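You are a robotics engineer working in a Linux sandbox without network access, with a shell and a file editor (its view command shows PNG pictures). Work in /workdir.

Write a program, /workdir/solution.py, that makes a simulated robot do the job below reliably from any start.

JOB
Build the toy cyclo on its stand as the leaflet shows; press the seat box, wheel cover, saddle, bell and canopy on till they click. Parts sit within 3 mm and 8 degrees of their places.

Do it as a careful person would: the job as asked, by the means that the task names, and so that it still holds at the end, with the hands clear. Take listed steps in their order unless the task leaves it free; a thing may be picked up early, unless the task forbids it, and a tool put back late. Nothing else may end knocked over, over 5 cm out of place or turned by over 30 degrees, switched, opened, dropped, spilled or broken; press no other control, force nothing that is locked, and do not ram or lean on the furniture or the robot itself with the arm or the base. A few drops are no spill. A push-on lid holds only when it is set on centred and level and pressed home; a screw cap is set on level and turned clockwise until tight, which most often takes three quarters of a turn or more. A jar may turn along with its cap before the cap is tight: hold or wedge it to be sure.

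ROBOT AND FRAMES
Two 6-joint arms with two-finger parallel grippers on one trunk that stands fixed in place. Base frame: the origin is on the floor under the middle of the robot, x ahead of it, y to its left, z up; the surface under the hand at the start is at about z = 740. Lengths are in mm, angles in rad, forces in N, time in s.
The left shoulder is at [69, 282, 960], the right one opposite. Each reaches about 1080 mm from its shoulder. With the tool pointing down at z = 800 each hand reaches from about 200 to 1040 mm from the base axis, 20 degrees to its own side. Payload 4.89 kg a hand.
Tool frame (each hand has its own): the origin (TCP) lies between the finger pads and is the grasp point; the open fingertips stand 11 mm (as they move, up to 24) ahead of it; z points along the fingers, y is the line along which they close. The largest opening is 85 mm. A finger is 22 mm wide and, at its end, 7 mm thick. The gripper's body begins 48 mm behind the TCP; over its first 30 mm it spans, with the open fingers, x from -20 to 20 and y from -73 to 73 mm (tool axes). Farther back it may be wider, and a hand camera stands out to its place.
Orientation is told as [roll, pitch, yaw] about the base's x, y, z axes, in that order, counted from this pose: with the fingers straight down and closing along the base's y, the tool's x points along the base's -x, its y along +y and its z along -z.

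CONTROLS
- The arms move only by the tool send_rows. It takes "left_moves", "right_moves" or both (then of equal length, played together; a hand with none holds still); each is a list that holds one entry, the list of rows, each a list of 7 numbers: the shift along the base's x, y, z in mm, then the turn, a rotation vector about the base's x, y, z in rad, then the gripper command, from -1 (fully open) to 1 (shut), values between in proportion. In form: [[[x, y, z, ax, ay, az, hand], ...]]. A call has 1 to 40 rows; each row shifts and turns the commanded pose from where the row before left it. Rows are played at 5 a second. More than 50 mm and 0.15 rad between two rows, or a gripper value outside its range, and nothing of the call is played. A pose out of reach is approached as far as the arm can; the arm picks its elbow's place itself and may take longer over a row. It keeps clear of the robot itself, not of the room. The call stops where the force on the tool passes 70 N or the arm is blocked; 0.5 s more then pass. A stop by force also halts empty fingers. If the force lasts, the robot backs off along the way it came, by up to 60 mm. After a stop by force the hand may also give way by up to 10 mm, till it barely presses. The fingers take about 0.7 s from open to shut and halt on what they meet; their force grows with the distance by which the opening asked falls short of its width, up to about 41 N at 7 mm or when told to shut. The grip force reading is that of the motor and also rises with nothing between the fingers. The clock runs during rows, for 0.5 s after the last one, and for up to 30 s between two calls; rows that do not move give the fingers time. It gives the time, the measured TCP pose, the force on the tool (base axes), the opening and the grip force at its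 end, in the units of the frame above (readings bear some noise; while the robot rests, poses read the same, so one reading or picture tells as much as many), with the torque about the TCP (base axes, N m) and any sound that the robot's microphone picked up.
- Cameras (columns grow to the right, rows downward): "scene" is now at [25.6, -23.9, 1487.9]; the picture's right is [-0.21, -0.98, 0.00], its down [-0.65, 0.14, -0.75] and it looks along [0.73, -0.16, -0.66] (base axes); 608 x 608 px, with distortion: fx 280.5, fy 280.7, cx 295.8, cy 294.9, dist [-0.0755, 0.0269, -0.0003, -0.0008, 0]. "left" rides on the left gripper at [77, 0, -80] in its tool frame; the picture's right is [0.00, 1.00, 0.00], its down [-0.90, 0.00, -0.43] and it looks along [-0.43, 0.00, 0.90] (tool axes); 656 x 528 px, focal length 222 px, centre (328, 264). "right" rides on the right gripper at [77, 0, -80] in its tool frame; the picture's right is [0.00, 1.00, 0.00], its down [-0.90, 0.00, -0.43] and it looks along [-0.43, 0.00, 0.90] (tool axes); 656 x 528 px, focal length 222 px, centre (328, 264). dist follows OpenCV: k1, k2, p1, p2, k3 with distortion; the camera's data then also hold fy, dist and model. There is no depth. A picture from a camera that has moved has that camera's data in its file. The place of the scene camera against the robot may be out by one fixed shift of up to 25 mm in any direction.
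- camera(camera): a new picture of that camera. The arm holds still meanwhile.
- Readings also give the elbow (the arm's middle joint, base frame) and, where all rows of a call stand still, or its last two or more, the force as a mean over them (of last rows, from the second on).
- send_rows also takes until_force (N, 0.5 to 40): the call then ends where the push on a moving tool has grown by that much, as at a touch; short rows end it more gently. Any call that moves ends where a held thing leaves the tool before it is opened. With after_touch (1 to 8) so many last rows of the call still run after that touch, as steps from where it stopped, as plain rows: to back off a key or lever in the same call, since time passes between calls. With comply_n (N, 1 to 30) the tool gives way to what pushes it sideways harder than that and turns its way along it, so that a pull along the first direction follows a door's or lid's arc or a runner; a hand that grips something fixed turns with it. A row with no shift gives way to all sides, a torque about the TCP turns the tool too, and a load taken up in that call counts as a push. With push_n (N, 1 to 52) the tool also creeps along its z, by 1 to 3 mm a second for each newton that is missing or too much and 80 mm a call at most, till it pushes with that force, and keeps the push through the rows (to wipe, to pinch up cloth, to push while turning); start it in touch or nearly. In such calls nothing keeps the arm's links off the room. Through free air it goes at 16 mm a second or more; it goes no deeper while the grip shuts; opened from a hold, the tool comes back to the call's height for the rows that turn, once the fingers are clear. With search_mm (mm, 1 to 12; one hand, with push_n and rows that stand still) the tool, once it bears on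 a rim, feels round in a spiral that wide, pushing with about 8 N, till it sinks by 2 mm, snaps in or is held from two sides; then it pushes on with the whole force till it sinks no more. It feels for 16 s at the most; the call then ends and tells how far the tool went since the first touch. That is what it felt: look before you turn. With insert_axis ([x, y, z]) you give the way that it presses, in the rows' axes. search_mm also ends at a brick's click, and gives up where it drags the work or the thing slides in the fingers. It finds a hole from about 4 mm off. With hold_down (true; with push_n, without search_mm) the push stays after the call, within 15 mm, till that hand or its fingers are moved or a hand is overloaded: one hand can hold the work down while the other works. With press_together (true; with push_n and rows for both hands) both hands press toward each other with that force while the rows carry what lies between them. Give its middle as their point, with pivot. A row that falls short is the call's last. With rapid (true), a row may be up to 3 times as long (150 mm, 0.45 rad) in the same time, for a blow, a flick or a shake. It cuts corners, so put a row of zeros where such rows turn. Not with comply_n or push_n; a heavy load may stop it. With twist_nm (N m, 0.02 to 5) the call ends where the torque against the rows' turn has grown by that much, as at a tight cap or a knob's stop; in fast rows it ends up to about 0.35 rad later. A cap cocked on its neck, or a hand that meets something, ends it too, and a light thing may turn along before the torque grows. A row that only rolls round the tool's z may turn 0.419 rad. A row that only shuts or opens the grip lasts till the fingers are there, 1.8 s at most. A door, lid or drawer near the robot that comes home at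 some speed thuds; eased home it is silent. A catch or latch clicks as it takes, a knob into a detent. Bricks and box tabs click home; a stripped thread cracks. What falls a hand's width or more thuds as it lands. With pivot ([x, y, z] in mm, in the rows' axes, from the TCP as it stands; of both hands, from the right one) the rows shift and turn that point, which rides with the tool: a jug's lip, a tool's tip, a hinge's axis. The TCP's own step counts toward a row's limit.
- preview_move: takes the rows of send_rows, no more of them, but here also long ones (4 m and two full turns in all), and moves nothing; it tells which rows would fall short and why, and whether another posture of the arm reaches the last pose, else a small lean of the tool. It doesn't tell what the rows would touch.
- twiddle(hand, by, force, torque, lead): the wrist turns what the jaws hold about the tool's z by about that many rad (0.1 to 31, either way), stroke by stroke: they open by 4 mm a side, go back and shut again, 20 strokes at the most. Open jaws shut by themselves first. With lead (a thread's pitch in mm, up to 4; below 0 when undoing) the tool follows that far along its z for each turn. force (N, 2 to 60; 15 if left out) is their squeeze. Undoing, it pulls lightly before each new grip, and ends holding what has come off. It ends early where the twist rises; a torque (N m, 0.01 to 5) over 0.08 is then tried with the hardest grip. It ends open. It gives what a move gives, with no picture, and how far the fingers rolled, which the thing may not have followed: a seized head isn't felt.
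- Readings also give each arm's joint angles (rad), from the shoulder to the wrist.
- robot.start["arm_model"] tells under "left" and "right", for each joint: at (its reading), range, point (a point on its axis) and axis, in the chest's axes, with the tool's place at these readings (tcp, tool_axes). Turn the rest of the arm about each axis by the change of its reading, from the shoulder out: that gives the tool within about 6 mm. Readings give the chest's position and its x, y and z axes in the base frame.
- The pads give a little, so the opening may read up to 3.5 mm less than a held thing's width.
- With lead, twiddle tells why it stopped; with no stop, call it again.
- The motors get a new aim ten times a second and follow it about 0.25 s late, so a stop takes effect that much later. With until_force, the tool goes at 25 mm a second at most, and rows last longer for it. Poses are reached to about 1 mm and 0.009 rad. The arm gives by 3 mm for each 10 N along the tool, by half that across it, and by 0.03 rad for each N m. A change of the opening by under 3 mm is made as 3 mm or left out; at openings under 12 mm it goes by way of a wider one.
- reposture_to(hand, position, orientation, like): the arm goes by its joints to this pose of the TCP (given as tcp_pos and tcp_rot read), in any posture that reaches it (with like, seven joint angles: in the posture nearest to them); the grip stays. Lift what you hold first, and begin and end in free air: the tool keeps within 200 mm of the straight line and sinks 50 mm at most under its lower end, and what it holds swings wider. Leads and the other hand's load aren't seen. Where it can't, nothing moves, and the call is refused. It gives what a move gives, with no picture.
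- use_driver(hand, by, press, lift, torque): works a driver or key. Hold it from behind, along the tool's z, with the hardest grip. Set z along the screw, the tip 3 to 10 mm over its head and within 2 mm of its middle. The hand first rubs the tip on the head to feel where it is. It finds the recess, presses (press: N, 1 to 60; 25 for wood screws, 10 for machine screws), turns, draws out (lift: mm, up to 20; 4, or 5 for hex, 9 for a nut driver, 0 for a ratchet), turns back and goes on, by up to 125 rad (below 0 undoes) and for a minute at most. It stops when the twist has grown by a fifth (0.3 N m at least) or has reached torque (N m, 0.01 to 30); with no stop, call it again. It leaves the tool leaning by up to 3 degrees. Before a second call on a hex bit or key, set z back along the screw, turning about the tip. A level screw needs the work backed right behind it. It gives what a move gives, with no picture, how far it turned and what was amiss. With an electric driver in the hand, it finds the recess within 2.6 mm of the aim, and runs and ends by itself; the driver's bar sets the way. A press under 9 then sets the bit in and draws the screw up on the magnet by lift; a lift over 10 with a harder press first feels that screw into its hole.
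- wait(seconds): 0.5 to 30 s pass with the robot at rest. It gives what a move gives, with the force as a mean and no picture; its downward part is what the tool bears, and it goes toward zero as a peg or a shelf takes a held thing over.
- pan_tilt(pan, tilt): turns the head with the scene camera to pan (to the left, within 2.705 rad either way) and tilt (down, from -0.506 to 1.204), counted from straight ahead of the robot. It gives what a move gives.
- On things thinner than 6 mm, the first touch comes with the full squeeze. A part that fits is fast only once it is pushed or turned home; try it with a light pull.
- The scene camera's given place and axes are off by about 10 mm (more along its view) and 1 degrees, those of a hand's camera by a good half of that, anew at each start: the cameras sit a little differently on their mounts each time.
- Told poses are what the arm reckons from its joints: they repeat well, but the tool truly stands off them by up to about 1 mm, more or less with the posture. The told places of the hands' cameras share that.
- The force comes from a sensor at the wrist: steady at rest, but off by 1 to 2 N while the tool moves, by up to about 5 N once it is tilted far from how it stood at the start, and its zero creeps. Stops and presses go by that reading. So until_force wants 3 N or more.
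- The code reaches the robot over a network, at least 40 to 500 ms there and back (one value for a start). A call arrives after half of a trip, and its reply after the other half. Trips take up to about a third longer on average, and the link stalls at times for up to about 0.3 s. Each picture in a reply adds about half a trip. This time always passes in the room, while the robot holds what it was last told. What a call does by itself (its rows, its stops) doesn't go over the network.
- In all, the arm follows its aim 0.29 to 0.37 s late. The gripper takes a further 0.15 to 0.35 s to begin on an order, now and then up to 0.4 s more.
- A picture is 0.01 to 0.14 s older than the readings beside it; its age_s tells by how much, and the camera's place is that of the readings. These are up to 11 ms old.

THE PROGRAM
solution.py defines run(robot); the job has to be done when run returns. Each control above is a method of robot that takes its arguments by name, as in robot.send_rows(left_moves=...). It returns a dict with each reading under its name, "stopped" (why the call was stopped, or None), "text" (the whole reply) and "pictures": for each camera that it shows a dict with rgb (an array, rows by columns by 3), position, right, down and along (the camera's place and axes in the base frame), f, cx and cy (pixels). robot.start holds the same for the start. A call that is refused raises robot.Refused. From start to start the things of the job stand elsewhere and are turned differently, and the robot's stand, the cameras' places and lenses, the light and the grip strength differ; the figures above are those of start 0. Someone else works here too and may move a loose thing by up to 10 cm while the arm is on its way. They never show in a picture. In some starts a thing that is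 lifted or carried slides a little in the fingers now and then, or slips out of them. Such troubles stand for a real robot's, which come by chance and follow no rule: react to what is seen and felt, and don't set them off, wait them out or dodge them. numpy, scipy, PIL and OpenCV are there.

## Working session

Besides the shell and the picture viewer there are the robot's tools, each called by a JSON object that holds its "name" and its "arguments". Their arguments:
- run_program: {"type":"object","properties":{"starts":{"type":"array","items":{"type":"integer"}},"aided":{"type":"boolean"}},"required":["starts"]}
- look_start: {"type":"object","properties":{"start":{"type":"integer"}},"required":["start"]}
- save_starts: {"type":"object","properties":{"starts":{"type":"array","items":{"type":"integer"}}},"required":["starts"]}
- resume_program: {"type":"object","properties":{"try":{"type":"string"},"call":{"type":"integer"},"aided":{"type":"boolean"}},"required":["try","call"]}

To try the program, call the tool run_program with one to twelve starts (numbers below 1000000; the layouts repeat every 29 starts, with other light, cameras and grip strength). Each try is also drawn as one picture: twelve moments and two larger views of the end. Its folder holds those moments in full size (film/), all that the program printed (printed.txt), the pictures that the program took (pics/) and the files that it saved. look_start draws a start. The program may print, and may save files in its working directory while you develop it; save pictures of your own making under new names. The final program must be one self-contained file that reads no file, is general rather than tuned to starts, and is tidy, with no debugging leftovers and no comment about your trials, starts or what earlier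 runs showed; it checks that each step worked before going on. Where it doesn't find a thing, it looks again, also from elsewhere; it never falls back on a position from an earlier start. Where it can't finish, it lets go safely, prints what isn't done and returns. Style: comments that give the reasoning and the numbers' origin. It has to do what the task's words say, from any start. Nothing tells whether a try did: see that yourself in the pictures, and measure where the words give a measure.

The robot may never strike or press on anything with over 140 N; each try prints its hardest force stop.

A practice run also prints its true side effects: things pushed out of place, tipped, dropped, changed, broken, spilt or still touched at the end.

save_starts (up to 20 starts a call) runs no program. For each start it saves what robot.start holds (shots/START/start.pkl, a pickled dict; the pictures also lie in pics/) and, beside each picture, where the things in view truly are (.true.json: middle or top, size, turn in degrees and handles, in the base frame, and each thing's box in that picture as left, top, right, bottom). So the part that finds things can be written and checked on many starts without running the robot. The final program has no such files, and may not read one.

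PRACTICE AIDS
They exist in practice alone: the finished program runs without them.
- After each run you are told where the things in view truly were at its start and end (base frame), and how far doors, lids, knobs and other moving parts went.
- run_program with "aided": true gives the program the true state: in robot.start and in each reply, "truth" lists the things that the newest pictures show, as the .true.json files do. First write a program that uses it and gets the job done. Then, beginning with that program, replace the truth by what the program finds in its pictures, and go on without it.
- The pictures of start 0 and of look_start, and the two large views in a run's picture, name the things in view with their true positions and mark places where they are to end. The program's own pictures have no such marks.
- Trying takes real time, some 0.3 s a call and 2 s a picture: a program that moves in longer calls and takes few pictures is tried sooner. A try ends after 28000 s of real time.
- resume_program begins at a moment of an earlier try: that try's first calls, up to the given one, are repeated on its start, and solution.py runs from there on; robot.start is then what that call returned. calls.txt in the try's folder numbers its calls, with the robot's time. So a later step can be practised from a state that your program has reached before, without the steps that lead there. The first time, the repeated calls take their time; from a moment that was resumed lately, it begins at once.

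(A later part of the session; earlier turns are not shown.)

{"name": "run_program", "arguments": {"starts": [87,88,89,90,91,92,93,94], "aided": true}}

```text
start 87: the program ran to its end; ended at 954 s after 362 calls; force stops 0; side effects: none; picture: runs/031_start87/film.png
truly, at the start (base frame, mm): cyclo frame middle [610.0, 113.0, 753.0], turned 174.0 degrees; front wheel pair middle [815.0, 275.0, 786.0], turned -90.0 degrees; pedal crank middle [625.0, 276.0, 786.0], turned -90.0 degrees; single wheel middle [710.0, 276.0, 786.0], turned -90.0 degrees; footrest middle [802.0, -330.0, 760.0], turned 121.0 degrees; handlebar middle [753.0, -401.0, 784.0], turned -113.0 degrees; seat pad middle [805.0, -45.0, 748.0], turned -30.0 degrees; backrest middle [786.0, -209.0, 784.0], turned -107.0 degrees; seat box middle [879.0, -179.0, 759.0], turned 82.0 degrees; wheel cover middle [855.0, -503.0, 761.0], turned 166.0 degrees; saddle middle [722.0, -554.0, 753.0], turned 111.0 degrees; bell middle [630.0, -460.0, 748.0], turned 117.0 degrees; canopy middle [830.0, 73.0, 749.0], turned 20.0 degrees
truly, at the end (base frame, mm): cyclo frame middle [670.0, -95.0, 797.0], turned -90.0 degrees; front wheel pair middle [671.0, -18.0, 795.0], turned -90.0 degrees; pedal crank middle [670.0, -124.0, 795.0], turned -90.0 degrees; single wheel middle [669.0, -214.0, 795.0], turned -90.0 degrees; footrest middle [671.0, 43.0, 820.0], turned -90.0 degrees; handlebar middle [670.0, -80.0, 844.0], turned 90.0 degrees; seat pad middle [670.0, -12.0, 837.0], turned -90.0 degrees; backrest middle [670.0, -45.0, 873.0], turned -92.0 degrees; seat box middle [670.0, -20.0, 819.0], turned -90.0 degrees; wheel cover middle [669.0, -213.0, 821.0], turned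 -90.0 degrees; saddle middle [670.0, -121.0, 834.0], turned -91.0 degrees; bell middle [670.0, -80.0, 888.0], turned -155.0 degrees; canopy middle [671.0, -13.0, 918.0], turned -92.0 degrees
   mounts ['[3.1 0.7 6.4] [-0.   0.   0.1]', '[-0.8  0.9 -0.8] [-0.3  0.2  0.3]'] stand [669.5  22.2 740.1] [  0.   0. -90.]
[28] frame: left FINAL w=21.8 open 36/42 tilt 0/0 cost 1.6 at [685. 105.] (1.5s)
[48] front wheel pair: left FINAL w=9.3 open 29/29 tilt 0/0 cost 1.0 at [814. 274.] (1.6s)
[68] pedal crank: left FINAL w=36 open 56/56 tilt 0/0 cost 3.0 at [624. 276.] (7.2s)
[87] single wheel: left FINAL w=9.3 open 29/29 tilt 0/0 cost 1.8 at [709. 276.] (1.4s)
   [107] seat single wheel [-0.93  1.1   0.6 ] [ 0.55 -0.05  0.11] sup 0.48/122
[113] seat box: right FINAL w=67.6 open 85/82 tilt 0/0 cost 1.4 at [ 879. -179.] (0.6s)
   [131] touch 4 N at [-0.12 -0.2   6.42]
   HEARD 142 snap 16
[143] wheel cover: right FINAL w=46.8 open 67/67 tilt 0/0 cost 1.0 at [ 855. -503.] (0.1s)
   HEARD 174 snap 22
[176] footrest: right FINAL w=53.6 open 68/74 tilt 0/0 cost 1.5 at [ 800. -326.] (0.3s)
[196] saddle: right via [530.  -72.8 740. ] [ 0.  0. 90.] w=43.2 open 63/63 tilt 46/45 cost 7.2 at [ 690. -565.] (0.9s)
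[213] saddle: right FINAL w=43.2 open 63/63 tilt 0/0 cost 0.9 at [530. -73.] (0.1s)
   HEARD 240 snap 22
[241] seat pad: right FINAL w=49.6 open 70/64 tilt 0/0 cost 1.3 at [805. -45.] (0.6s)
[260] handlebar: right FINAL w=19.8 open 40/40 tilt 0/0 cost 2.0 at [ 753. -402.] (0.7s)
[281] bell: right FINAL w=17.9 open 38/38 tilt 0/0 cost 1.5 at [ 630. -460.] (2.2s)
   HEARD 308 snap 12
[309] backrest: right FINAL w=53.8 open 74/74 tilt 0/0 cost 0.9 at [ 785. -212.] (0.2s)
   [325] touch 4 N at [ 0.66 -0.7   9.02]
[329] canopy: left FINAL w=53.8 open 74/74 tilt 0/0 cost 1.4 at [829.  73.] (0.1s)
   [346] touch 4 N at [ 0.41 -0.41  6.67]
   HEARD 350 snap 16
   [355] seat canopy [-0.36  0.52 -0.13] [ 0.2  -0.3  -1.15] sup 0.94/587
   [359] seat canopy [-0.28  0.57 -0.36] [-0.44  0.25 -0.42] sup 0.95/337
The cyclo is built.
calls 362 sim 954s real 1096s off: []

start 88: the program ran to its end; ended at 861 s after 376 calls; force stops 0; side effects: none; picture: runs/031_start88/film.png
truly, at the start (base frame, mm): cyclo frame middle [593.0, 361.0, 753.0], turned -63.0 degrees; front wheel pair middle [865.0, 374.0, 786.0], turned -90.0 degrees; pedal crank middle [675.0, 376.0, 786.0], turned -90.0 degrees; single wheel middle [760.0, 376.0, 786.0], turned -90.0 degrees; footrest middle [788.0, -229.0, 760.0], turned -151.0 degrees; handlebar middle [765.0, -341.0, 784.0], turned -89.0 degrees; seat pad middle [831.0, -445.0, 748.0], turned -149.0 degrees; backrest middle [946.0, -349.0, 784.0], turned 0.0 degrees; seat box middle [687.0, -480.0, 759.0], turned 24.0 degrees; wheel cover middle [897.0, 18.0, 761.0], turned -20.0 degrees; saddle middle [574.0, -230.0, 753.0], turned 1.0 degrees; bell middle [684.0, -197.0, 748.0], turned 101.0 degrees; canopy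 middle [911.0, 199.0, 749.0], turned -93.0 degrees
truly, at the end (base frame, mm): cyclo frame middle [720.0, 5.0, 797.0], turned -90.0 degrees; front wheel pair middle [720.0, 82.0, 795.0], turned -90.0 degrees; pedal crank middle [720.0, -23.0, 795.0], turned -90.0 degrees; single wheel middle [720.0, -113.0, 795.0], turned -90.0 degrees; footrest middle [720.0, 143.0, 820.0], turned -90.0 degrees; handlebar middle [720.0, 20.0, 844.0], turned -90.0 degrees; seat pad middle [720.0, 88.0, 836.0], turned 89.0 degrees; backrest middle [720.0, 56.0, 872.0], turned -91.0 degrees; seat box middle [720.0, 80.0, 819.0], turned -90.0 degrees; wheel cover middle [719.0, -113.0, 821.0], turned 90.0 degrees; saddle middle [720.0, -21.0, 834.0], turned -90.0 degrees; bell middle [720.0, 20.0, 888.0], turned -156.0 degrees; canopy middle [721.0, 88.0, 917.0], turned -91.0 degrees
 0.45/5 of 377
   [66] seat front wheel pair [ 0.2  -0.87 -1.33] [-0.84 -0.19 -0.06] sup 0.64/303
[66] pedal crank: left FINAL w=36 open 56/56 tilt 0/0 cost 2.8 at [676. 375.] (2.6s)
   [76] grip [-0.22 -0.37 -0.1 ] [ 0.12 -0.09  0.07] shift [-0.28 -0.08  0.06] sup 0.43/-2 0.43/-1 0.43/-2 0.40/-6 0.42/-3 0.45/1 of 113
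   [81] touch 4 N at [-0.13  0.13 -0.01]
[84] single wheel: left FINAL w=9.3 open 29/29 tilt 0/0 cost 1.6 at [761. 375.] (1.0s)
[109] seat box: right FINAL w=67.6 open 85/82 tilt 0/0 cost 1.6 at [ 688. -480.] (1.2s)
   [124] SLID [ 0.09 -0.12 -0.05] [-0.04 -0.69  0.07] shift [-0.34 -0.28  0.22] sup 0.77/66 0.76/77 0.76/77 0.73/74 0.20/-12 0.49/-17 of 138
   HEARD 137 snap 22
[138] wheel cover: left FINAL w=46.8 open 67/67 tilt 7/8 cost 1.9 at [898.  17.] (0.2s)
wheel cover: the fingers closed to 0 mm, not 47, on the wheel cover
[148] wheel cover: left FINAL w=46.8 open 67/67 tilt 7/8 cost 2.6 at [897.  17.] (0.2s)
   [151] find wheel cover (1 views, 1, 1s) area 0.93 edges 0.61/179 [860.2  90.5 740. ] [  0.    0.  153.2] mid [860.  91. 761.] {'centre': [860.0, 91.0, 761.0], 'yaw': -27.0, 'tilt': 0}
wheel cover: the wheel cover isn't where it was
   [158] find wheel cover (3 views, 1, 1s) area 0.94 edges 0.63/269 [860.4  90.6 740. ] [  0.   0. 153.] mid [860.  91. 761.] {'centre': [860.0, 91.0, 761.0], 'yaw': -27.0, 'tilt': 0}
[158] wheel cover: left FINAL w=46.8 open 67/67 tilt 0/0 cost 1.3 at [860.  91.] (0.1s)
   HEARD 192 snap 30
[194] footrest: right FINAL w=53.6 open 74/74 tilt 0/0 cost 1.8 at [ 785. -231.] (0.3s)
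[213] saddle: right via [ 580.  -247.8  740. ] [ 0.  0. 90.] w=43.2 open 63/63 tilt 46/45 cost 7.2 at [ 576. -197.] (0.8s)
[229] saddle: right FINAL w=43.2 open 63/63 tilt 0/0 cost 0.9 at [ 580. -248.] (0.1s)
   HEARD 257 snap 16
[258] seat pad: right FINAL w=49.6 open 70/64 tilt 0/0 cost 1.5 at [ 831. -446.] (0.4s)
[277] handlebar: right FINAL w=19.8 open 40/40 tilt 0/0 cost 2.1 at [ 766. -341.] (0.5s)
[296] bell: right FINAL w=17.9 open 32/38 tilt 0/0 cost 1.8 at [ 685. -198.] (4.7s)
   HEARD 323 snap 12
[324] backrest: right FINAL w=53.8 open 74/74 tilt 0/0 cost 1.0 at [ 950. -350.] (0.1s)
[344] canopy: left FINAL w=53.8 open 74/74 tilt 0/0 cost 1.3 at [911. 199.] (0.1s)
   HEARD 365 snap 22
   [370] seat canopy [-1.13  0.7  -0.56] [ 0.19 -0.3  -0.95] sup 0.91/426
   [373] seat canopy [-0.76  0.62 -0.83] [-0.01 -0.41 -0.46] sup 0.93/312
The cyclo is built.
calls 376 sim 861s real 1036s off: ['canopy [ 0.8  1.3 -0.7] tilt 1']

start 89: the program ran to its end; ended at 992 s after 404 calls; force stops 0; side effects: none; picture: runs/031_start89/film.png
truly, at the start (base frame, mm): cyclo frame middle [636.0, 250.0, 753.0], turned 160.0 degrees; front wheel pair middle [715.0, 424.0, 786.0], turned -90.0 degrees; pedal crank middle [525.0, 426.0, 786.0], turned -90.0 degrees; single wheel middle [610.0, 426.0, 786.0], turned -90.0 degrees; footrest middle [598.0, -207.0, 760.0], turned -82.0 degrees; handlebar middle [536.0, -268.0, 784.0], turned -103.0 degrees; seat pad middle [767.0, -204.0, 748.0], turned 173.0 degrees; backrest middle [679.0, -193.0, 784.0], turned 127.0 degrees; seat box middle [419.0, -15.0, 759.0], turned -161.0 degrees; wheel cover middle [446.0, -347.0, 761.0], turned -156.0 degrees; saddle middle [638.0, -408.0, 753.0], turned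 -30.0 degrees; bell middle [711.0, -298.0, 748.0], turned 36.0 degrees; canopy middle [684.0, 39.0, 749.0], turned -84.0 degrees; leaflet middle [927.0, -11.0, 873.0], turned -95.0 degrees
truly, at the end (base frame, mm): cyclo frame middle [570.0, 55.0, 797.0], turned -90.0 degrees; front wheel pair middle [569.0, 131.0, 795.0], turned -90.0 degrees; pedal crank middle [569.0, 27.0, 795.0], turned -90.0 degrees; single wheel middle [569.0, -64.0, 795.0], turned -90.0 degrees; footrest middle [571.0, 193.0, 820.0], turned -90.0 degrees; handlebar middle [570.0, 69.0, 844.0], turned 90.0 degrees; seat pad middle [570.0, 138.0, 837.0], turned 90.0 degrees; backrest middle [570.0, 105.0, 873.0], turned -91.0 degrees; seat box middle [570.0, 130.0, 819.0], turned -90.0 degrees; wheel cover middle [569.0, -63.0, 821.0], turned 90.0 degrees; saddle middle [570.0, 29.0, 834.0], turned -90.0 degrees; bell middle [570.0, 69.0, 888.0], turned 21.0 degrees; canopy middle [571.0, 137.0, 918.0], turned -91.0 degrees
tilt 0/0 cost 1.5 at [419. -15.] (0.8s)
   HEARD 140 snap 22
[141] wheel cover: right FINAL w=46.8 open 67/67 tilt 0/0 cost 1.0 at [ 446. -347.] (0.1s)
   [160] touch 4 N at [ 0.55 -0.08  0.18]
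   HEARD 176 snap 22
[178] footrest: left FINAL w=53.6 open 59/74 tilt 15/15 cost 6.2 at [ 599. -210.] (0.9s)
[197] saddle: right via [ 480.  -377.2  740. ] [  0.   0. -90.] w=43.2 open 63/63 tilt 46/45 cost 7.2 at [ 657. -380.] (0.4s)
[214] saddle: right FINAL w=43.2 open 63/63 tilt 0/0 cost 1.0 at [ 480. -377.] (0.1s)
   HEARD 241 snap 12
[242] seat pad: right FINAL w=49.6 open 70/64 tilt 0/0 cost 1.6 at [ 768. -204.] (1.3s)
[260] handlebar: right FINAL w=19.8 open 40/40 tilt 0/0 cost 2.2 at [ 536. -267.] (1.3s)
[281] bell: right FINAL w=17.9 open 38/38 tilt 0/0 cost 1.7 at [ 713. -297.] (5.5s)
   [285] find bell (1 views, 1, 0s) area 0.79 edges 0.78/61 [ 711.1 -297.4  740. ] [  0.    0.  -43.7] mid [ 711. -297.  748.] {'centre': [711.0, -298.0, 748.0], 'yaw': 36.0, 'tilt': 0}
   [297] grip [0.74 0.35 0.81] [-0.13  0.12 -0.  ] shift [ 0.07 -0.35  0.2 ] sup 0.20/-5 0.32/-2 0.28/-4 0.23/-6 0.22/-6 0.22/-5 of 27
bell: the bell isn't recognised in the fingers
   [303] grip [-1.65 -0.15 -1.73] [ 0.05 -0.28  0.01] shift [-0.31  0.3   0.37] sup 0.75/12 0.79/13 0.79/13 0.78/13 0.41/0 0.61/7 of 33
[307] bell: right FINAL w=17.9 open 38/38 tilt 0/0 cost 1.7 at [ 713. -297.] (6.8s)
   HEARD 332 snap 8
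[333] backrest: right FINAL w=53.8 open 74/74 tilt 0/0 cost 1.2 at [ 677. -191.] (0.1s)
[352] canopy: left FINAL w=53.8 open 64/74 tilt 0/0 cost 1.7 at [685.  39.] (0.6s)
canopy: the fingers met something on their way to the canopy
[361] canopy: left FINAL w=53.8 open 74/74 tilt 0/0 cost 1.7 at [684.  38.] (0.4s)
   [364] find canopy (1 views, 1, 1s) area 0.89 edges 0.95/356 [725.8 -38.3 740. ] [  0.   -0.  -79.8] mid [726. -38. 750.] {'centre': [726.0, -38.0, 749.0], 'yaw': -80.0, 'tilt': 0}
canopy: the canopy isn't where it was
   [372] find canopy (3 views, 1, 1s) area 0.87 edges 0.85/767 [725.8 -38.2 739.8] [ -0.   -0.  -79.9] mid [726. -38. 749.] {'centre': [726.0, -38.0, 749.0], 'yaw': -80.0, 'tilt': 0}
[372] canopy: left FINAL w=53.8 open 74/74 tilt 0/0 cost 1.5 at [726. -38.] (0.1s)
   HEARD 392 snap, pop 22
   HEARD 393 snap 30
   [398] seat canopy [-0.4   0.67 -0.83] [ 0.25 -1.05 -0.65] sup 0.95/544
   [401] seat canopy [-0.39  0.36 -0.72] [-0.21  0.05 -0.01] sup 0.95/318
The cyclo is built.
calls 404 sim 992s real 1142s off: ['single wheel [-1.  -1.2  0.9] tilt 15']

start 90: the program ran to its end; ended at 857 s after 353 calls; force stops 0; side effects: none; picture: runs/031_start90/film.png
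truly, at the start (base frame, mm): cyclo frame middle [488.0, 177.0, 753.0], turned -84.0 degrees; front wheel pair middle [765.0, 374.0, 786.0], turned -90.0 degrees; pedal crank middle [575.0, 376.0, 786.0], turned -90.0 degrees; single wheel middle [660.0, 376.0, 786.0], turned -90.0 degrees; footrest middle [892.0, -225.0, 760.0], turned -55.0 degrees; handlebar middle [667.0, -397.0, 784.0], turned -72.0 degrees; seat pad middle [913.0, -357.0, 748.0], turned 124.0 degrees; backrest middle [708.0, -313.0, 784.0], turned 136.0 degrees; seat box middle [738.0, -226.0, 759.0], turned 99.0 degrees; wheel cover middle [780.0, 40.0, 761.0], turned 30.0 degrees; saddle middle [570.0, -272.0, 753.0], turned -19.0 degrees; bell middle [828.0, -289.0, 748.0], turned 46.0 degrees; canopy middle [463.0, -45.0, 749.0], turned -35.0 degrees
truly, at the end (base frame, mm): cyclo frame middle [620.0, 6.0, 797.0], turned -90.0 degrees; front wheel pair middle [620.0, 82.0, 795.0], turned -90.0 degrees; pedal crank middle [619.0, -23.0, 795.0], turned -90.0 degrees; single wheel middle [620.0, -112.0, 795.0], turned -90.0 degrees; footrest middle [620.0, 143.0, 820.0], turned -90.0 degrees; handlebar middle [620.0, 20.0, 844.0], turned -90.0 degrees; seat pad middle [620.0, 89.0, 837.0], turned 90.0 degrees; backrest middle [620.0, 56.0, 873.0], turned -91.0 degrees; seat box middle [620.0, 80.0, 819.0], turned -90.0 degrees; wheel cover middle [619.0, -113.0, 821.0], turned 90.0 degrees; saddle middle [620.0, -21.0, 834.0], turned -90.0 degrees; bell middle [620.0, 20.0, 888.0], turned 105.0 degrees; canopy middle [621.0, 88.0, 918.0], turned -92.0 degrees
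   mounts ['[-4.  -1.8 -3.3] [-0.1  0.3 -0.4]', '[ 1.9 -1.4 -5.7] [-0.1  0.1  0.3]'] stand [619.8 122.2 739.8] [  0.  -0. -90.]
[28] frame: left FINAL w=21.8 open 42/42 tilt 0/0 cost 1.4 at [479. 253.] (1.5s)
[47] front wheel pair: left FINAL w=9.3 open 29/29 tilt 0/0 cost 0.9 at [765. 374.] (0.5s)
[66] pedal crank: left FINAL w=36 open 56/56 tilt 0/0 cost 2.8 at [575. 376.] (3.6s)
[84] single wheel: left FINAL w=9.3 open 29/29 tilt 0/0 cost 1.6 at [660. 376.] (1.4s)
   [96] grip [-0.18  0.14 -0.06] [ 0.06 -0.06  0.38] shift [-0.45 -1.09  0.06] sup 0.39/-1 0.41/1 0.41/1 0.36/-4 0.15/-19 0.22/-18 of 110
   [99] grip [-0.34 -0.12 -0.12] [-0.19 -0.13 -0.63] shift [-0.18 -0.74  0.1 ] sup 0.42/2 0.43/2 0.41/1 0.37/-3 0.29/-8 0.28/-7 of 68
[110] seat box: right FINAL w=53.6 open 74/59 tilt 0/0 cost 2.2 at [ 737. -226.] (1.6s)
   HEARD 136 snap 8
[137] wheel cover: right FINAL w=46.8 open 67/67 tilt 0/0 cost 1.1 at [780.  40.] (0.1s)
   HEARD 168 snap 22
[170] footrest: right FINAL w=53.6 open 68/74 tilt 0/0 cost 1.8 at [ 894. -228.] (0.4s)
[190] saddle: right via [ 577.8 -300.   740. ] [  0.   0. 180.] w=43.2 open 63/63 tilt 46/45 cost 7.2 at [ 583. -241.] (0.5s)
[207] saddle: right FINAL w=43.2 open 63/63 tilt 0/0 cost 0.9 at [ 578. -300.] (0.2s)
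   HEARD 233 snap 22
[234] seat pad: right FINAL w=49.6 open 70/64 tilt 0/0 cost 1.5 at [ 912. -357.] (0.4s)
   [250] touch 4 N at [-0.03  0.12  7.94]
[254] handlebar: right FINAL w=19.8 open 40/40 tilt 0/0 cost 2.1 at [ 667. -397.] (0.7s)
[276] bell: right FINAL w=17.9 open 38/38 tilt 0/0 cost 1.6 at [ 827. -288.] (6.9s)
   HEARD 302 snap 16
[303] backrest: right FINAL w=53.8 open 74/74 tilt 0/0 cost 1.0 at [ 706. -311.] (0.1s)
   [319] touch 4 N at [0.11 0.62 7.9 ]
[323] canopy: right FINAL w=53.8 open 74/74 tilt 0/0 cost 1.5 at [463. -45.] (0.1s)
   HEARD 341 snap 16
   [346] seat canopy [-0.29  0.19 -1.06] [ 0.07 -1.12 -1.6 ] sup 0.96/421
   [350] seat canopy [-0.49  0.54 -0.87] [-0.25  0.14 -0.35] sup 0.96/335
The cyclo is built.
calls 353 sim 857s real 1030s off: ['canopy [1.3 0.7 0.6] tilt 0']

start 91: the program ran to its end; ended at 867 s after 373 calls; force stops 0; side effects: none; picture: runs/031_start91/film.png
truly, at the start (base frame, mm): cyclo frame middle [493.0, 109.0, 753.0], turned -149.0 degrees; front wheel pair middle [815.0, 324.0, 786.0], turned -90.0 degrees; pedal crank middle [625.0, 326.0, 786.0], turned -90.0 degrees; single wheel middle [710.0, 326.0, 786.0], turned -90.0 degrees; footrest middle [770.0, -107.0, 760.0], turned 155.0 degrees; handlebar middle [835.0, -316.0, 784.0], turned -88.0 degrees; seat pad middle [728.0, -295.0, 748.0], turned -130.0 degrees; backrest middle [619.0, -279.0, 784.0], turned 76.0 degrees; seat box middle [578.0, -420.0, 759.0], turned -125.0 degrees; wheel cover middle [540.0, -180.0, 761.0], turned 163.0 degrees; saddle middle [877.0, -151.0, 753.0], turned 31.0 degrees; bell middle [918.0, -234.0, 748.0], turned -41.0 degrees; canopy middle [785.0, 187.0, 749.0], turned -144.0 degrees
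truly, at the end (base frame, mm): cyclo frame middle [670.0, -45.0, 797.0], turned -90.0 degrees; front wheel pair middle [670.0, 32.0, 795.0], turned -91.0 degrees; pedal crank middle [670.0, -73.0, 795.0], turned -91.0 degrees; single wheel middle [669.0, -164.0, 795.0], turned -90.0 degrees; footrest middle [670.0, 93.0, 820.0], turned -90.0 degrees; handlebar middle [670.0, -31.0, 844.0], turned -90.0 degrees; seat pad middle [670.0, 37.0, 836.0], turned -180.0 degrees; backrest middle [671.0, 5.0, 872.0], turned -91.0 degrees; seat box middle [670.0, 30.0, 819.0], turned -90.0 degrees; wheel cover middle [670.0, -163.0, 821.0], turned -90.0 degrees; saddle middle [670.0, -71.0, 834.0], turned -91.0 degrees; bell middle [670.0, -31.0, 888.0], turned 21.0 degrees; canopy middle [671.0, 37.0, 917.0], turned -91.0 degrees
59. 149.] (1.1s)
   STOP 38 stopped in row 12 (left hand): the held thing left the tool; the commanded pose is now the measured  [558.6 149.1 769.1] [   0.     0.  -149.2]
frame: stopped in row 12 (left hand): the held thing left the tool; the commanded pose is now the measured one
   [47] find frame (3 views, 6t, 13s) area 0.91 edges 0.71/1356 [587.8 139.9 746.5] [  11.9    0.5 -142.6] mid [525.  96. 759.] {'centre': [525.0, 95.0, 758.0], 'yaw': -143.0, 'tilt': 13}
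[47] frame: left FINAL w=21.8 open 42/42 tilt 12/0 cost 1.8 at [588. 140.] (0.3s)
[67] front wheel pair: left FINAL w=9.3 open 29/29 tilt 0/0 cost 0.9 at [815. 325.] (1.6s)
[86] pedal crank: left FINAL w=36 open 56/56 tilt 1/0 cost 2.9 at [625. 326.] (5.6s)
[104] single wheel: left FINAL w=9.3 open 29/29 tilt 1/0 cost 1.7 at [711. 326.] (1.5s)
   [124] seat single wheel [ 0.34  0.06 -1.34] [ 0.02  0.14 -0.21] sup 0.43/77
[130] seat box: right FINAL w=67.6 open 85/82 tilt 0/0 cost 1.5 at [ 577. -419.] (0.2s)
   HEARD 157 snap 22
[158] wheel cover: right FINAL w=46.8 open 67/67 tilt 0/0 cost 1.0 at [ 540. -179.] (0.1s)
   HEARD 191 snap 30
[193] footrest: right FINAL w=53.6 open 61/74 tilt 0/0 cost 2.1 at [ 766. -105.] (1.3s)
[213] saddle: right via [480.  -22.8 740. ] [ 0.  0. 90.] w=43.2 open 63/63 tilt 45/45 cost 6.7 at [ 861. -120.] (0.9s)
   [226] SLID [-2.3   0.18  1.72] [-0.09 -1.64 -0.06] shift [-0.98 -0.66 -0.11] sup 0.48/19 0.59/41 0.59/41 0.62/42 0.59/33 0.63/40 of 171
[230] saddle: right FINAL w=43.2 open 63/63 tilt 0/0 cost 0.9 at [480. -23.] (0.1s)
   HEARD 256 snap 12
[257] seat pad: right FINAL w=49.6 open 70/64 tilt 0/0 cost 1.4 at [ 728. -295.] (0.2s)
[276] handlebar: right FINAL w=19.8 open 40/40 tilt 0/0 cost 2.0 at [ 835. -316.] (0.4s)
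[296] bell: right FINAL w=17.9 open 38/38 tilt 0/0 cost 1.5 at [ 918. -233.] (0.9s)
   [314] seat bell [-0.06 -0.24  1.91] [ 0.7   0.01 -0.36] sup 0.57/53
   HEARD 320 snap 12
[321] backrest: right FINAL w=53.8 open 74/74 tilt 0/0 cost 0.9 at [ 620. -276.] (0.1s)
[340] canopy: left FINAL w=53.8 open 74/74 tilt 0/0 cost 1.3 at [785. 188.] (0.2s)
   HEARD 361 snap 22
   [366] seat canopy [-0.47  1.05 -0.82] [ 0.25 -0.98 -1.23] sup 0.96/477
   [370] seat canopy [-1.21  1.64 -1.01] [-0.57  0.03 -0.02] sup 0.92/328
The cyclo is built.
calls 373 sim 867s real 1079s off: ['single wheel [-1.  -1.8  0.3] tilt 15', 'seat pad [-0.1 -1.7 -0.7] tilt 0', 'handlebar [-0.1 -1.7 -0.9] tilt 0', 'bell [-0.1 -1.7 -0.5] tilt 0', 'backrest [ 0.9 -1.2 -0.9] tilt 0']

start 92: the program ran to its end; ended at 818 s after 374 calls; force stops 0; side effects: none; picture: runs/031_start92/film.png
truly, at the start (base frame, mm): cyclo frame middle [461.0, 168.0, 753.0], turned 28.0 degrees; front wheel pair middle [715.0, 374.0, 786.0], turned -90.0 degrees; pedal crank middle [525.0, 376.0, 786.0], turned -90.0 degrees; single wheel middle [610.0, 376.0, 786.0], turned -90.0 degrees; footrest middle [716.0, 259.0, 760.0], turned -76.0 degrees; handlebar middle [544.0, -392.0, 784.0], turned -98.0 degrees; seat pad middle [872.0, -225.0, 748.0], turned 60.0 degrees; backrest middle [659.0, -207.0, 784.0], turned -113.0 degrees; seat box middle [348.0, -371.0, 759.0], turned 76.0 degrees; wheel cover middle [744.0, -83.0, 761.0], turned -164.0 degrees; saddle middle [790.0, -417.0, 753.0], turned -3.0 degrees; bell middle [433.0, -357.0, 748.0], turned -116.0 degrees; canopy middle [695.0, 25.0, 749.0], turned -101.0 degrees
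truly, at the end (base frame, mm): cyclo frame middle [570.0, 5.0, 797.0], turned -90.0 degrees; front wheel pair middle [571.0, 82.0, 795.0], turned -91.0 degrees; pedal crank middle [570.0, -23.0, 795.0], turned -90.0 degrees; single wheel middle [569.0, -113.0, 795.0], turned -89.0 degrees; footrest middle [570.0, 142.0, 820.0], turned -90.0 degrees; handlebar middle [570.0, 20.0, 844.0], turned -90.0 degrees; seat pad middle [570.0, 87.0, 836.0], turned -90.0 degrees; backrest middle [570.0, 55.0, 872.0], turned -91.0 degrees; seat box middle [570.0, 80.0, 819.0], turned -90.0 degrees; wheel cover middle [569.0, -113.0, 821.0], turned -90.0 degrees; saddle middle [570.0, -21.0, 834.0], turned -90.0 degrees; bell middle [570.0, 20.0, 888.0], turned -34.0 degrees; canopy middle [571.0, 87.0, 917.0], turned -91.0 degrees
132.] (0.4s)
   [39] find frame (1 views, 1, 1s) area 0.96 edges 0.64/478 [447.5 194.3 739.9] [ 0. -0. 27.] mid [516. 229. 753.] {'centre': [515.0, 229.0, 753.0], 'yaw': 27.0, 'tilt': 0}
frame: the frame isn't where it was
   [46] find frame (3 views, 1, 2s) area 0.91 edges 0.73/1156 [447.7 194.5 739.8] [-0.  -0.  26.9] mid [516. 229. 753.] {'centre': [515.0, 229.0, 753.0], 'yaw': 27.0, 'tilt': 0}
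[46] frame: left FINAL w=21.8 open 42/42 tilt 0/0 cost 1.4 at [448. 195.] (0.6s)
   [64] touch 4 N at [ 0.03 -0.74  0.11]
[67] front wheel pair: left FINAL w=9.3 open 29/29 tilt 0/0 cost 0.9 at [716. 374.] (2.3s)
   [81] grip [-0.25  0.01 -0.11] [-0.05 -0.11 -0.06] shift [ 0.61 -0.71  0.13] sup 0.45/4 0.45/3 0.45/1 0.44/-0 0.44/1 0.44/-1 of 380
[86] pedal crank: left FINAL w=36 open 56/56 tilt 0/0 cost 2.8 at [526. 375.] (2.4s)
[105] single wheel: left FINAL w=9.3 open 29/29 tilt 0/0 cost 1.6 at [611. 375.] (0.7s)
[131] seat box: right FINAL w=67.6 open 85/82 tilt 0/0 cost 1.6 at [ 349. -371.] (0.4s)
   HEARD 156 snap 8
[157] wheel cover: right FINAL w=46.8 open 67/67 tilt 0/0 cost 1.0 at [745. -83.] (0.2s)
   HEARD 188 snap 22
[190] footrest: left FINAL w=53.6 open 74/74 tilt 0/0 cost 1.3 at [717. 255.] (0.1s)
[210] saddle: right via [380.  -72.8 740. ] [ 0.  0. 90.] w=43.2 open 63/63 tilt 31/60 cost 7.2 at [ 794. -383.] (0.7s)
   [214] find saddle (1 views, 6t, 2s) area 0.93 edges 0.60/156 [ 794.6 -383.6  749.6] [ 84.5 -10.6  -3.4] mid [ 790. -417.  752.] {'centre': [790.0, -417.0, 753.0], 'yaw': -3.0, 'tilt': 90}
[227] saddle: right FINAL w=43.2 open 63/63 tilt 0/0 cost 0.9 at [380. -73.] (0.1s)
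   HEARD 253 snap 12
[254] seat pad: right FINAL w=49.6 open 70/64 tilt 8/8 cost 2.4 at [ 872. -224.] (0.6s)
[274] handlebar: right FINAL w=19.8 open 40/40 tilt 0/0 cost 2.1 at [ 545. -392.] (0.4s)
   [290] touch 4 N at [ 0.62 -0.45  8.67]
[294] bell: right FINAL w=17.9 open 38/38 tilt 0/0 cost 1.6 at [ 433. -357.] (3.0s)
   [313] seat bell [-0.31  0.07  1.61] [ 1.84 -0.63 -0.26] sup 0.74/57
   HEARD 320 snap 16
[321] backrest: right FINAL w=53.8 open 74/74 tilt 0/0 cost 1.0 at [ 658. -209.] (0.1s)
[340] canopy: left FINAL w=53.8 open 68/74 tilt 0/0 cost 1.6 at [695.  25.] (0.6s)
   [357] touch 4 N at [ 0.41 -0.41  5.73]
   HEARD 362 snap, pop 22
   HEARD 363 snap 30
   [368] seat canopy [-0.48  0.05 -1.61] [-0.46 -0.33  0.1 ] sup 0.95/344
   [371] seat canopy [-0.05  0.22  0.21] [-0.3  -0.21 -0.81] sup 0.93/305
The cyclo is built.
calls 374 sim 818s real 972s off: []

start 93: the program ran to its end; ended at 1567 s after 671 calls; force stops 0; side effects: none; picture: runs/031_start93/film.png
truly, at the start (base frame, mm): cyclo frame middle [631.0, 245.0, 753.0], turned -6.0 degrees; front wheel pair middle [765.0, 374.0, 786.0], turned -90.0 degrees; pedal crank middle [575.0, 376.0, 786.0], turned -90.0 degrees; single wheel middle [660.0, 376.0, 786.0], turned -90.0 degrees; footrest middle [655.0, -277.0, 760.0], turned -133.0 degrees; handlebar middle [625.0, -365.0, 784.0], turned -123.0 degrees; seat pad middle [831.0, -43.0, 748.0], turned 79.0 degrees; backrest middle [724.0, 38.0, 784.0], turned 39.0 degrees; seat box middle [666.0, -459.0, 759.0], turned 127.0 degrees; wheel cover middle [455.0, -377.0, 761.0], turned -133.0 degrees; saddle middle [840.0, -137.0, 753.0], turned 58.0 degrees; bell middle [795.0, -386.0, 748.0], turned -128.0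 degrees; canopy middle [416.0, 3.0, 749.0], turned 69.0 degrees
truly, at the end (base frame, mm): cyclo frame middle [620.0, 5.0, 797.0], turned -90.0 degrees; front wheel pair middle [619.0, 82.0, 795.0], turned -90.0 degrees; pedal crank middle [620.0, -23.0, 795.0], turned -90.0 degrees; single wheel middle [620.0, -113.0, 795.0], turned -90.0 degrees; footrest middle [620.0, 142.0, 820.0], turned -90.0 degrees; handlebar middle [619.0, 19.0, 844.0], turned -90.0 degrees; seat pad middle [620.0, 88.0, 837.0], turned 0.0 degrees; backrest middle [619.0, 55.0, 873.0], turned -91.0 degrees; seat box middle [620.0, 80.0, 819.0], turned -90.0 degrees; wheel cover middle [619.0, -113.0, 821.0], turned 90.0 degrees; saddle middle [619.0, -21.0, 834.0], turned -90.0 degrees; bell middle [619.0, 19.0, 888.0], turned -73.0 degrees; canopy middle [620.0, 87.0, 918.0], turned -91.0 degrees
.] (0.8s)
[507] handlebar: right FINAL w=19.8 open 40/40 tilt 0/0 cost 2.1 at [ 625. -365.] (0.8s)
[527] bell: right FINAL w=17.9 open 38/38 tilt 0/0 cost 1.6 at [ 796. -385.] (1.7s)
   HEARD 551 snap 8
[552] backrest: left FINAL w=53.8 open 74/74 tilt 0/0 cost 1.4 at [726.  40.] (0.3s)
   STOP 563 stopped in row 5 (left hand): the held thing left the tool; the commanded pose is now the measured o [726.7  39.6 768.3] [-0.  -0.  39.1]
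backrest: stopped in row 5 (left hand): the held thing left the tool; the commanded pose is now the measured one
   [572] find backrest (3 views, 6t, 6s) area 0.84 edges 0.63/283 [744.3  19.9 767.1] [90.   0.3 41.6] mid [772. -15. 767.] {'centre': [772.0, -15.0, 767.0], 'yaw': 42.0, 'tilt': 90}
[572] backrest: right via [ 777.6 -250.   740. ] [  0.   0. 180.] w=13.8 open 34/34 tilt 45/45 cost 7.5 at [744.  20.] (3.1s)
   [584] grip [ 0.37 -0.12  0.18] [ 0.05  0.08 -0.1 ] shift [-0.52  0.1  -0.4 ] sup 0.20/-7 0.23/-4 0.13/-8 0.16/-6 0.52/4 0.34/-9 of 35
[588] backrest: right FINAL w=53.8 open 74/74 tilt 0/0 cost 1.0 at [ 778. -250.] (0.1s)
   [591] find backrest (1 views, 1, 0s) area 0.97 edges 0.82/110 [ 776.6 -226.7  740. ] [   0.    -0.  -179.9] mid [ 779. -227.  785.] {'centre': [779.0, -226.0, 784.0], 'yaw': -180.0, 'tilt': 0}
backrest: the backrest isn't where it was
   [598] find backrest (3 views, 1, 1s) area 0.83 edges 0.63/258 [ 777.  -226.8  740.1] [   0.     0.  -179.7] mid [ 779. -227.  785.] {'centre': [779.0, -226.0, 784.0], 'yaw': -180.0, 'tilt': 0}
[598] backrest: right FINAL w=53.8 open 74/74 tilt 0/0 cost 1.0 at [ 777. -227.] (0.1s)
   [615] touch 4 N at [0.21 0.06 8.8 ]
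[619] canopy: left FINAL w=53.8 open 74/74 tilt 0/0 cost 1.3 at [416.   3.] (0.1s)
   HEARD 631 thud 
   STOP 631 stopped in row 33 (left hand): the held thing left the tool; the commanded pose is now the measured  [416.6   2.9 769.6] [ 0.   0.  68.7]
canopy: stopped in row 33 (left hand): the held thing left the tool; the commanded pose is now the measured one
   [640] find canopy (3 views, 6t, 3s) area 0.84 edges 0.88/811 [502.8  37.4 740. ] [ 0.   0.  23.5] mid [503.  37. 750.] {'centre': [502.0, 37.0, 749.0], 'yaw': 24.0, 'tilt': 0}
[640] canopy: left FINAL w=53.8 open 74/74 tilt 7/8 cost 3.6 at [503.  37.] (0.7s)
   HEARD 660 snap 12
   [665] seat canopy [-0.25  0.72 -0.66] [ 0.28 -0.39 -1.23] sup 0.92/469
   [668] seat canopy [-0.44  0.53 -0.77] [-0.39  0.23 -0.18] sup 0.96/318
The cyclo is built.
calls 671 sim 1567s real 1827s off: []

start 94: the program ran to its end; ended at 998 s after 418 calls; force stops 0; side effects: none; picture: runs/031_start94/film.png
truly, at the start (base frame, mm): cyclo frame middle [941.0, 79.0, 753.0], turned -87.0 degrees; front wheel pair middle [865.0, 424.0, 786.0], turned -90.0 degrees; pedal crank middle [675.0, 426.0, 786.0], turned -90.0 degrees; single wheel middle [760.0, 426.0, 786.0], turned -90.0 degrees; footrest middle [549.0, -18.0, 760.0], turned -152.0 degrees; handlebar middle [911.0, -212.0, 784.0], turned -94.0 degrees; seat pad middle [847.0, 49.0, 748.0], turned -41.0 degrees; backrest middle [746.0, -245.0, 784.0], turned -121.0 degrees; seat box middle [840.0, -83.0, 759.0], turned 68.0 degrees; wheel cover middle [673.0, -350.0, 761.0], turned -98.0 degrees; saddle middle [621.0, -143.0, 753.0], turned 144.0 degrees; bell middle [928.0, -302.0, 748.0], turned -126.0 degrees; canopy middle [590.0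, 204.0, 749.0], turned -114.0 degrees
truly, at the end (base frame, mm): cyclo frame middle [720.0, 55.0, 797.0], turned -90.0 degrees; front wheel pair middle [720.0, 132.0, 795.0], turned -90.0 degrees; pedal crank middle [720.0, 27.0, 795.0], turned -90.0 degrees; single wheel middle [719.0, -63.0, 795.0], turned -90.0 degrees; footrest middle [721.0, 193.0, 820.0], turned -90.0 degrees; handlebar middle [720.0, 69.0, 844.0], turned 89.0 degrees; seat pad middle [720.0, 137.0, 837.0], turned 179.0 degrees; backrest middle [720.0, 105.0, 873.0], turned -92.0 degrees; seat box middle [720.0, 130.0, 819.0], turned -90.0 degrees; wheel cover middle [719.0, -63.0, 821.0], turned -91.0 degrees; saddle middle [720.0, 29.0, 834.0], turned -91.0 degrees; bell middle [720.0, 69.0, 888.0], turned -67.0 degrees; canopy middle [722.0, 137.0, 918.0], turned -93.0 degrees
w=53.6 open 74/74 tilt 0/0 cost 1.3 at [545. -20.] (0.1s)
[196] saddle: right via [557.2   8.6 749.9] [85.2  0.   0. ] w=37.8 open 58/58 tilt 10/5 cost 1.6 at [ 600. -170.] (3.1s)
   [219] find saddle (3 views, 6t, 5s) area 0.86 edges 0.66/289 [555.4   7.8 752.7] [89.4 -7.8 -1. ] mid [553. -26. 753.] {'centre': [553.0, -26.0, 753.0], 'yaw': -1.0, 'tilt': 90}
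[219] saddle: right via [555.    2.2 740. ] [ 0.  0. 90.] w=43.2 open 63/63 tilt 38/53 cost 6.6 at [555.   8.] (1.6s)
[235] saddle: left FINAL w=43.2 open 63/63 tilt 0/0 cost 0.9 at [555.   2.] (0.1s)
   [254] touch 4 N at [ 0.12 -0.62  6.41]
   HEARD 265 snap 16
[266] seat pad: left FINAL w=49.6 open 70/64 tilt 0/0 cost 1.3 at [847.  49.] (0.2s)
   STOP 274 stopped in row 3 (left hand): the held thing left the tool; the commanded pose is now the measured o [847.1  48.5 740.3] [-0.1  0.1 49. ]
seat pad: stopped in row 3 (left hand): the held thing left the tool; the commanded pose is now the measured one
   [283] find seat pad (3 views, 3t, 10s) area 0.95 edges 0.86/185 [850.7  48.  740.1] [-0.  0. 50.] mid [851.  48. 749.] {'centre': [850.0, 48.0, 748.0], 'yaw': -40.0, 'tilt': 0}
[283] seat pad: left FINAL w=49.6 open 70/64 tilt 0/0 cost 1.3 at [851.  48.] (0.2s)
[303] handlebar: right FINAL w=19.8 open 40/40 tilt 0/0 cost 2.2 at [ 910. -213.] (0.5s)
   HEARD 314 thud 
   STOP 314 stopped in row 19 (right hand): the held thing left the tool; the commanded pose is now the measured [ 909.5 -213.4  768.8] [ -0.4  -0.4 -94.1]
handlebar: stopped in row 19 (right hand): the held thing left the tool; the commanded pose is now the measured one
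   [323] find handlebar (3 views, 4t, 6s) area 0.49 edges 0.76/395 [ 846.5 -107.8  740. ] [-0.  -0.  87.5] mid [ 846. -108.  785.] {'centre': [847.0, -107.0, 784.0], 'yaw': -92.0, 'tilt': 0}
[323] handlebar: right FINAL w=19.8 open 40/40 tilt 0/0 cost 2.2 at [ 846. -108.] (0.5s)
[344] bell: right FINAL w=17.9 open 38/38 tilt 0/0 cost 1.7 at [ 927. -303.] (4.3s)
   [362] seat bell [ 0.13  0.37 -1.34] [ 0.88 -0.45  0.31] sup 0.40/56
   HEARD 367 snap 8
[368] backrest: right FINAL w=53.8 open 74/74 tilt 0/0 cost 1.2 at [ 744. -248.] (0.1s)
[387] canopy: left FINAL w=53.8 open 74/74 tilt 0/0 cost 1.3 at [590. 204.] (0.2s)
   HEARD 407 snap 16
   [412] seat canopy [-0.27  0.08 -0.81] [-0.41  0.25 -0.02] sup 0.95/368
   [415] seat canopy [-0.65  1.37 -0.83] [-0.24  0.08 -0.97] sup 0.96/337
The cyclo is built.
calls 418 sim 998s real 1120s off: ['canopy [2.3 0.3 0.3] tilt 0']
```

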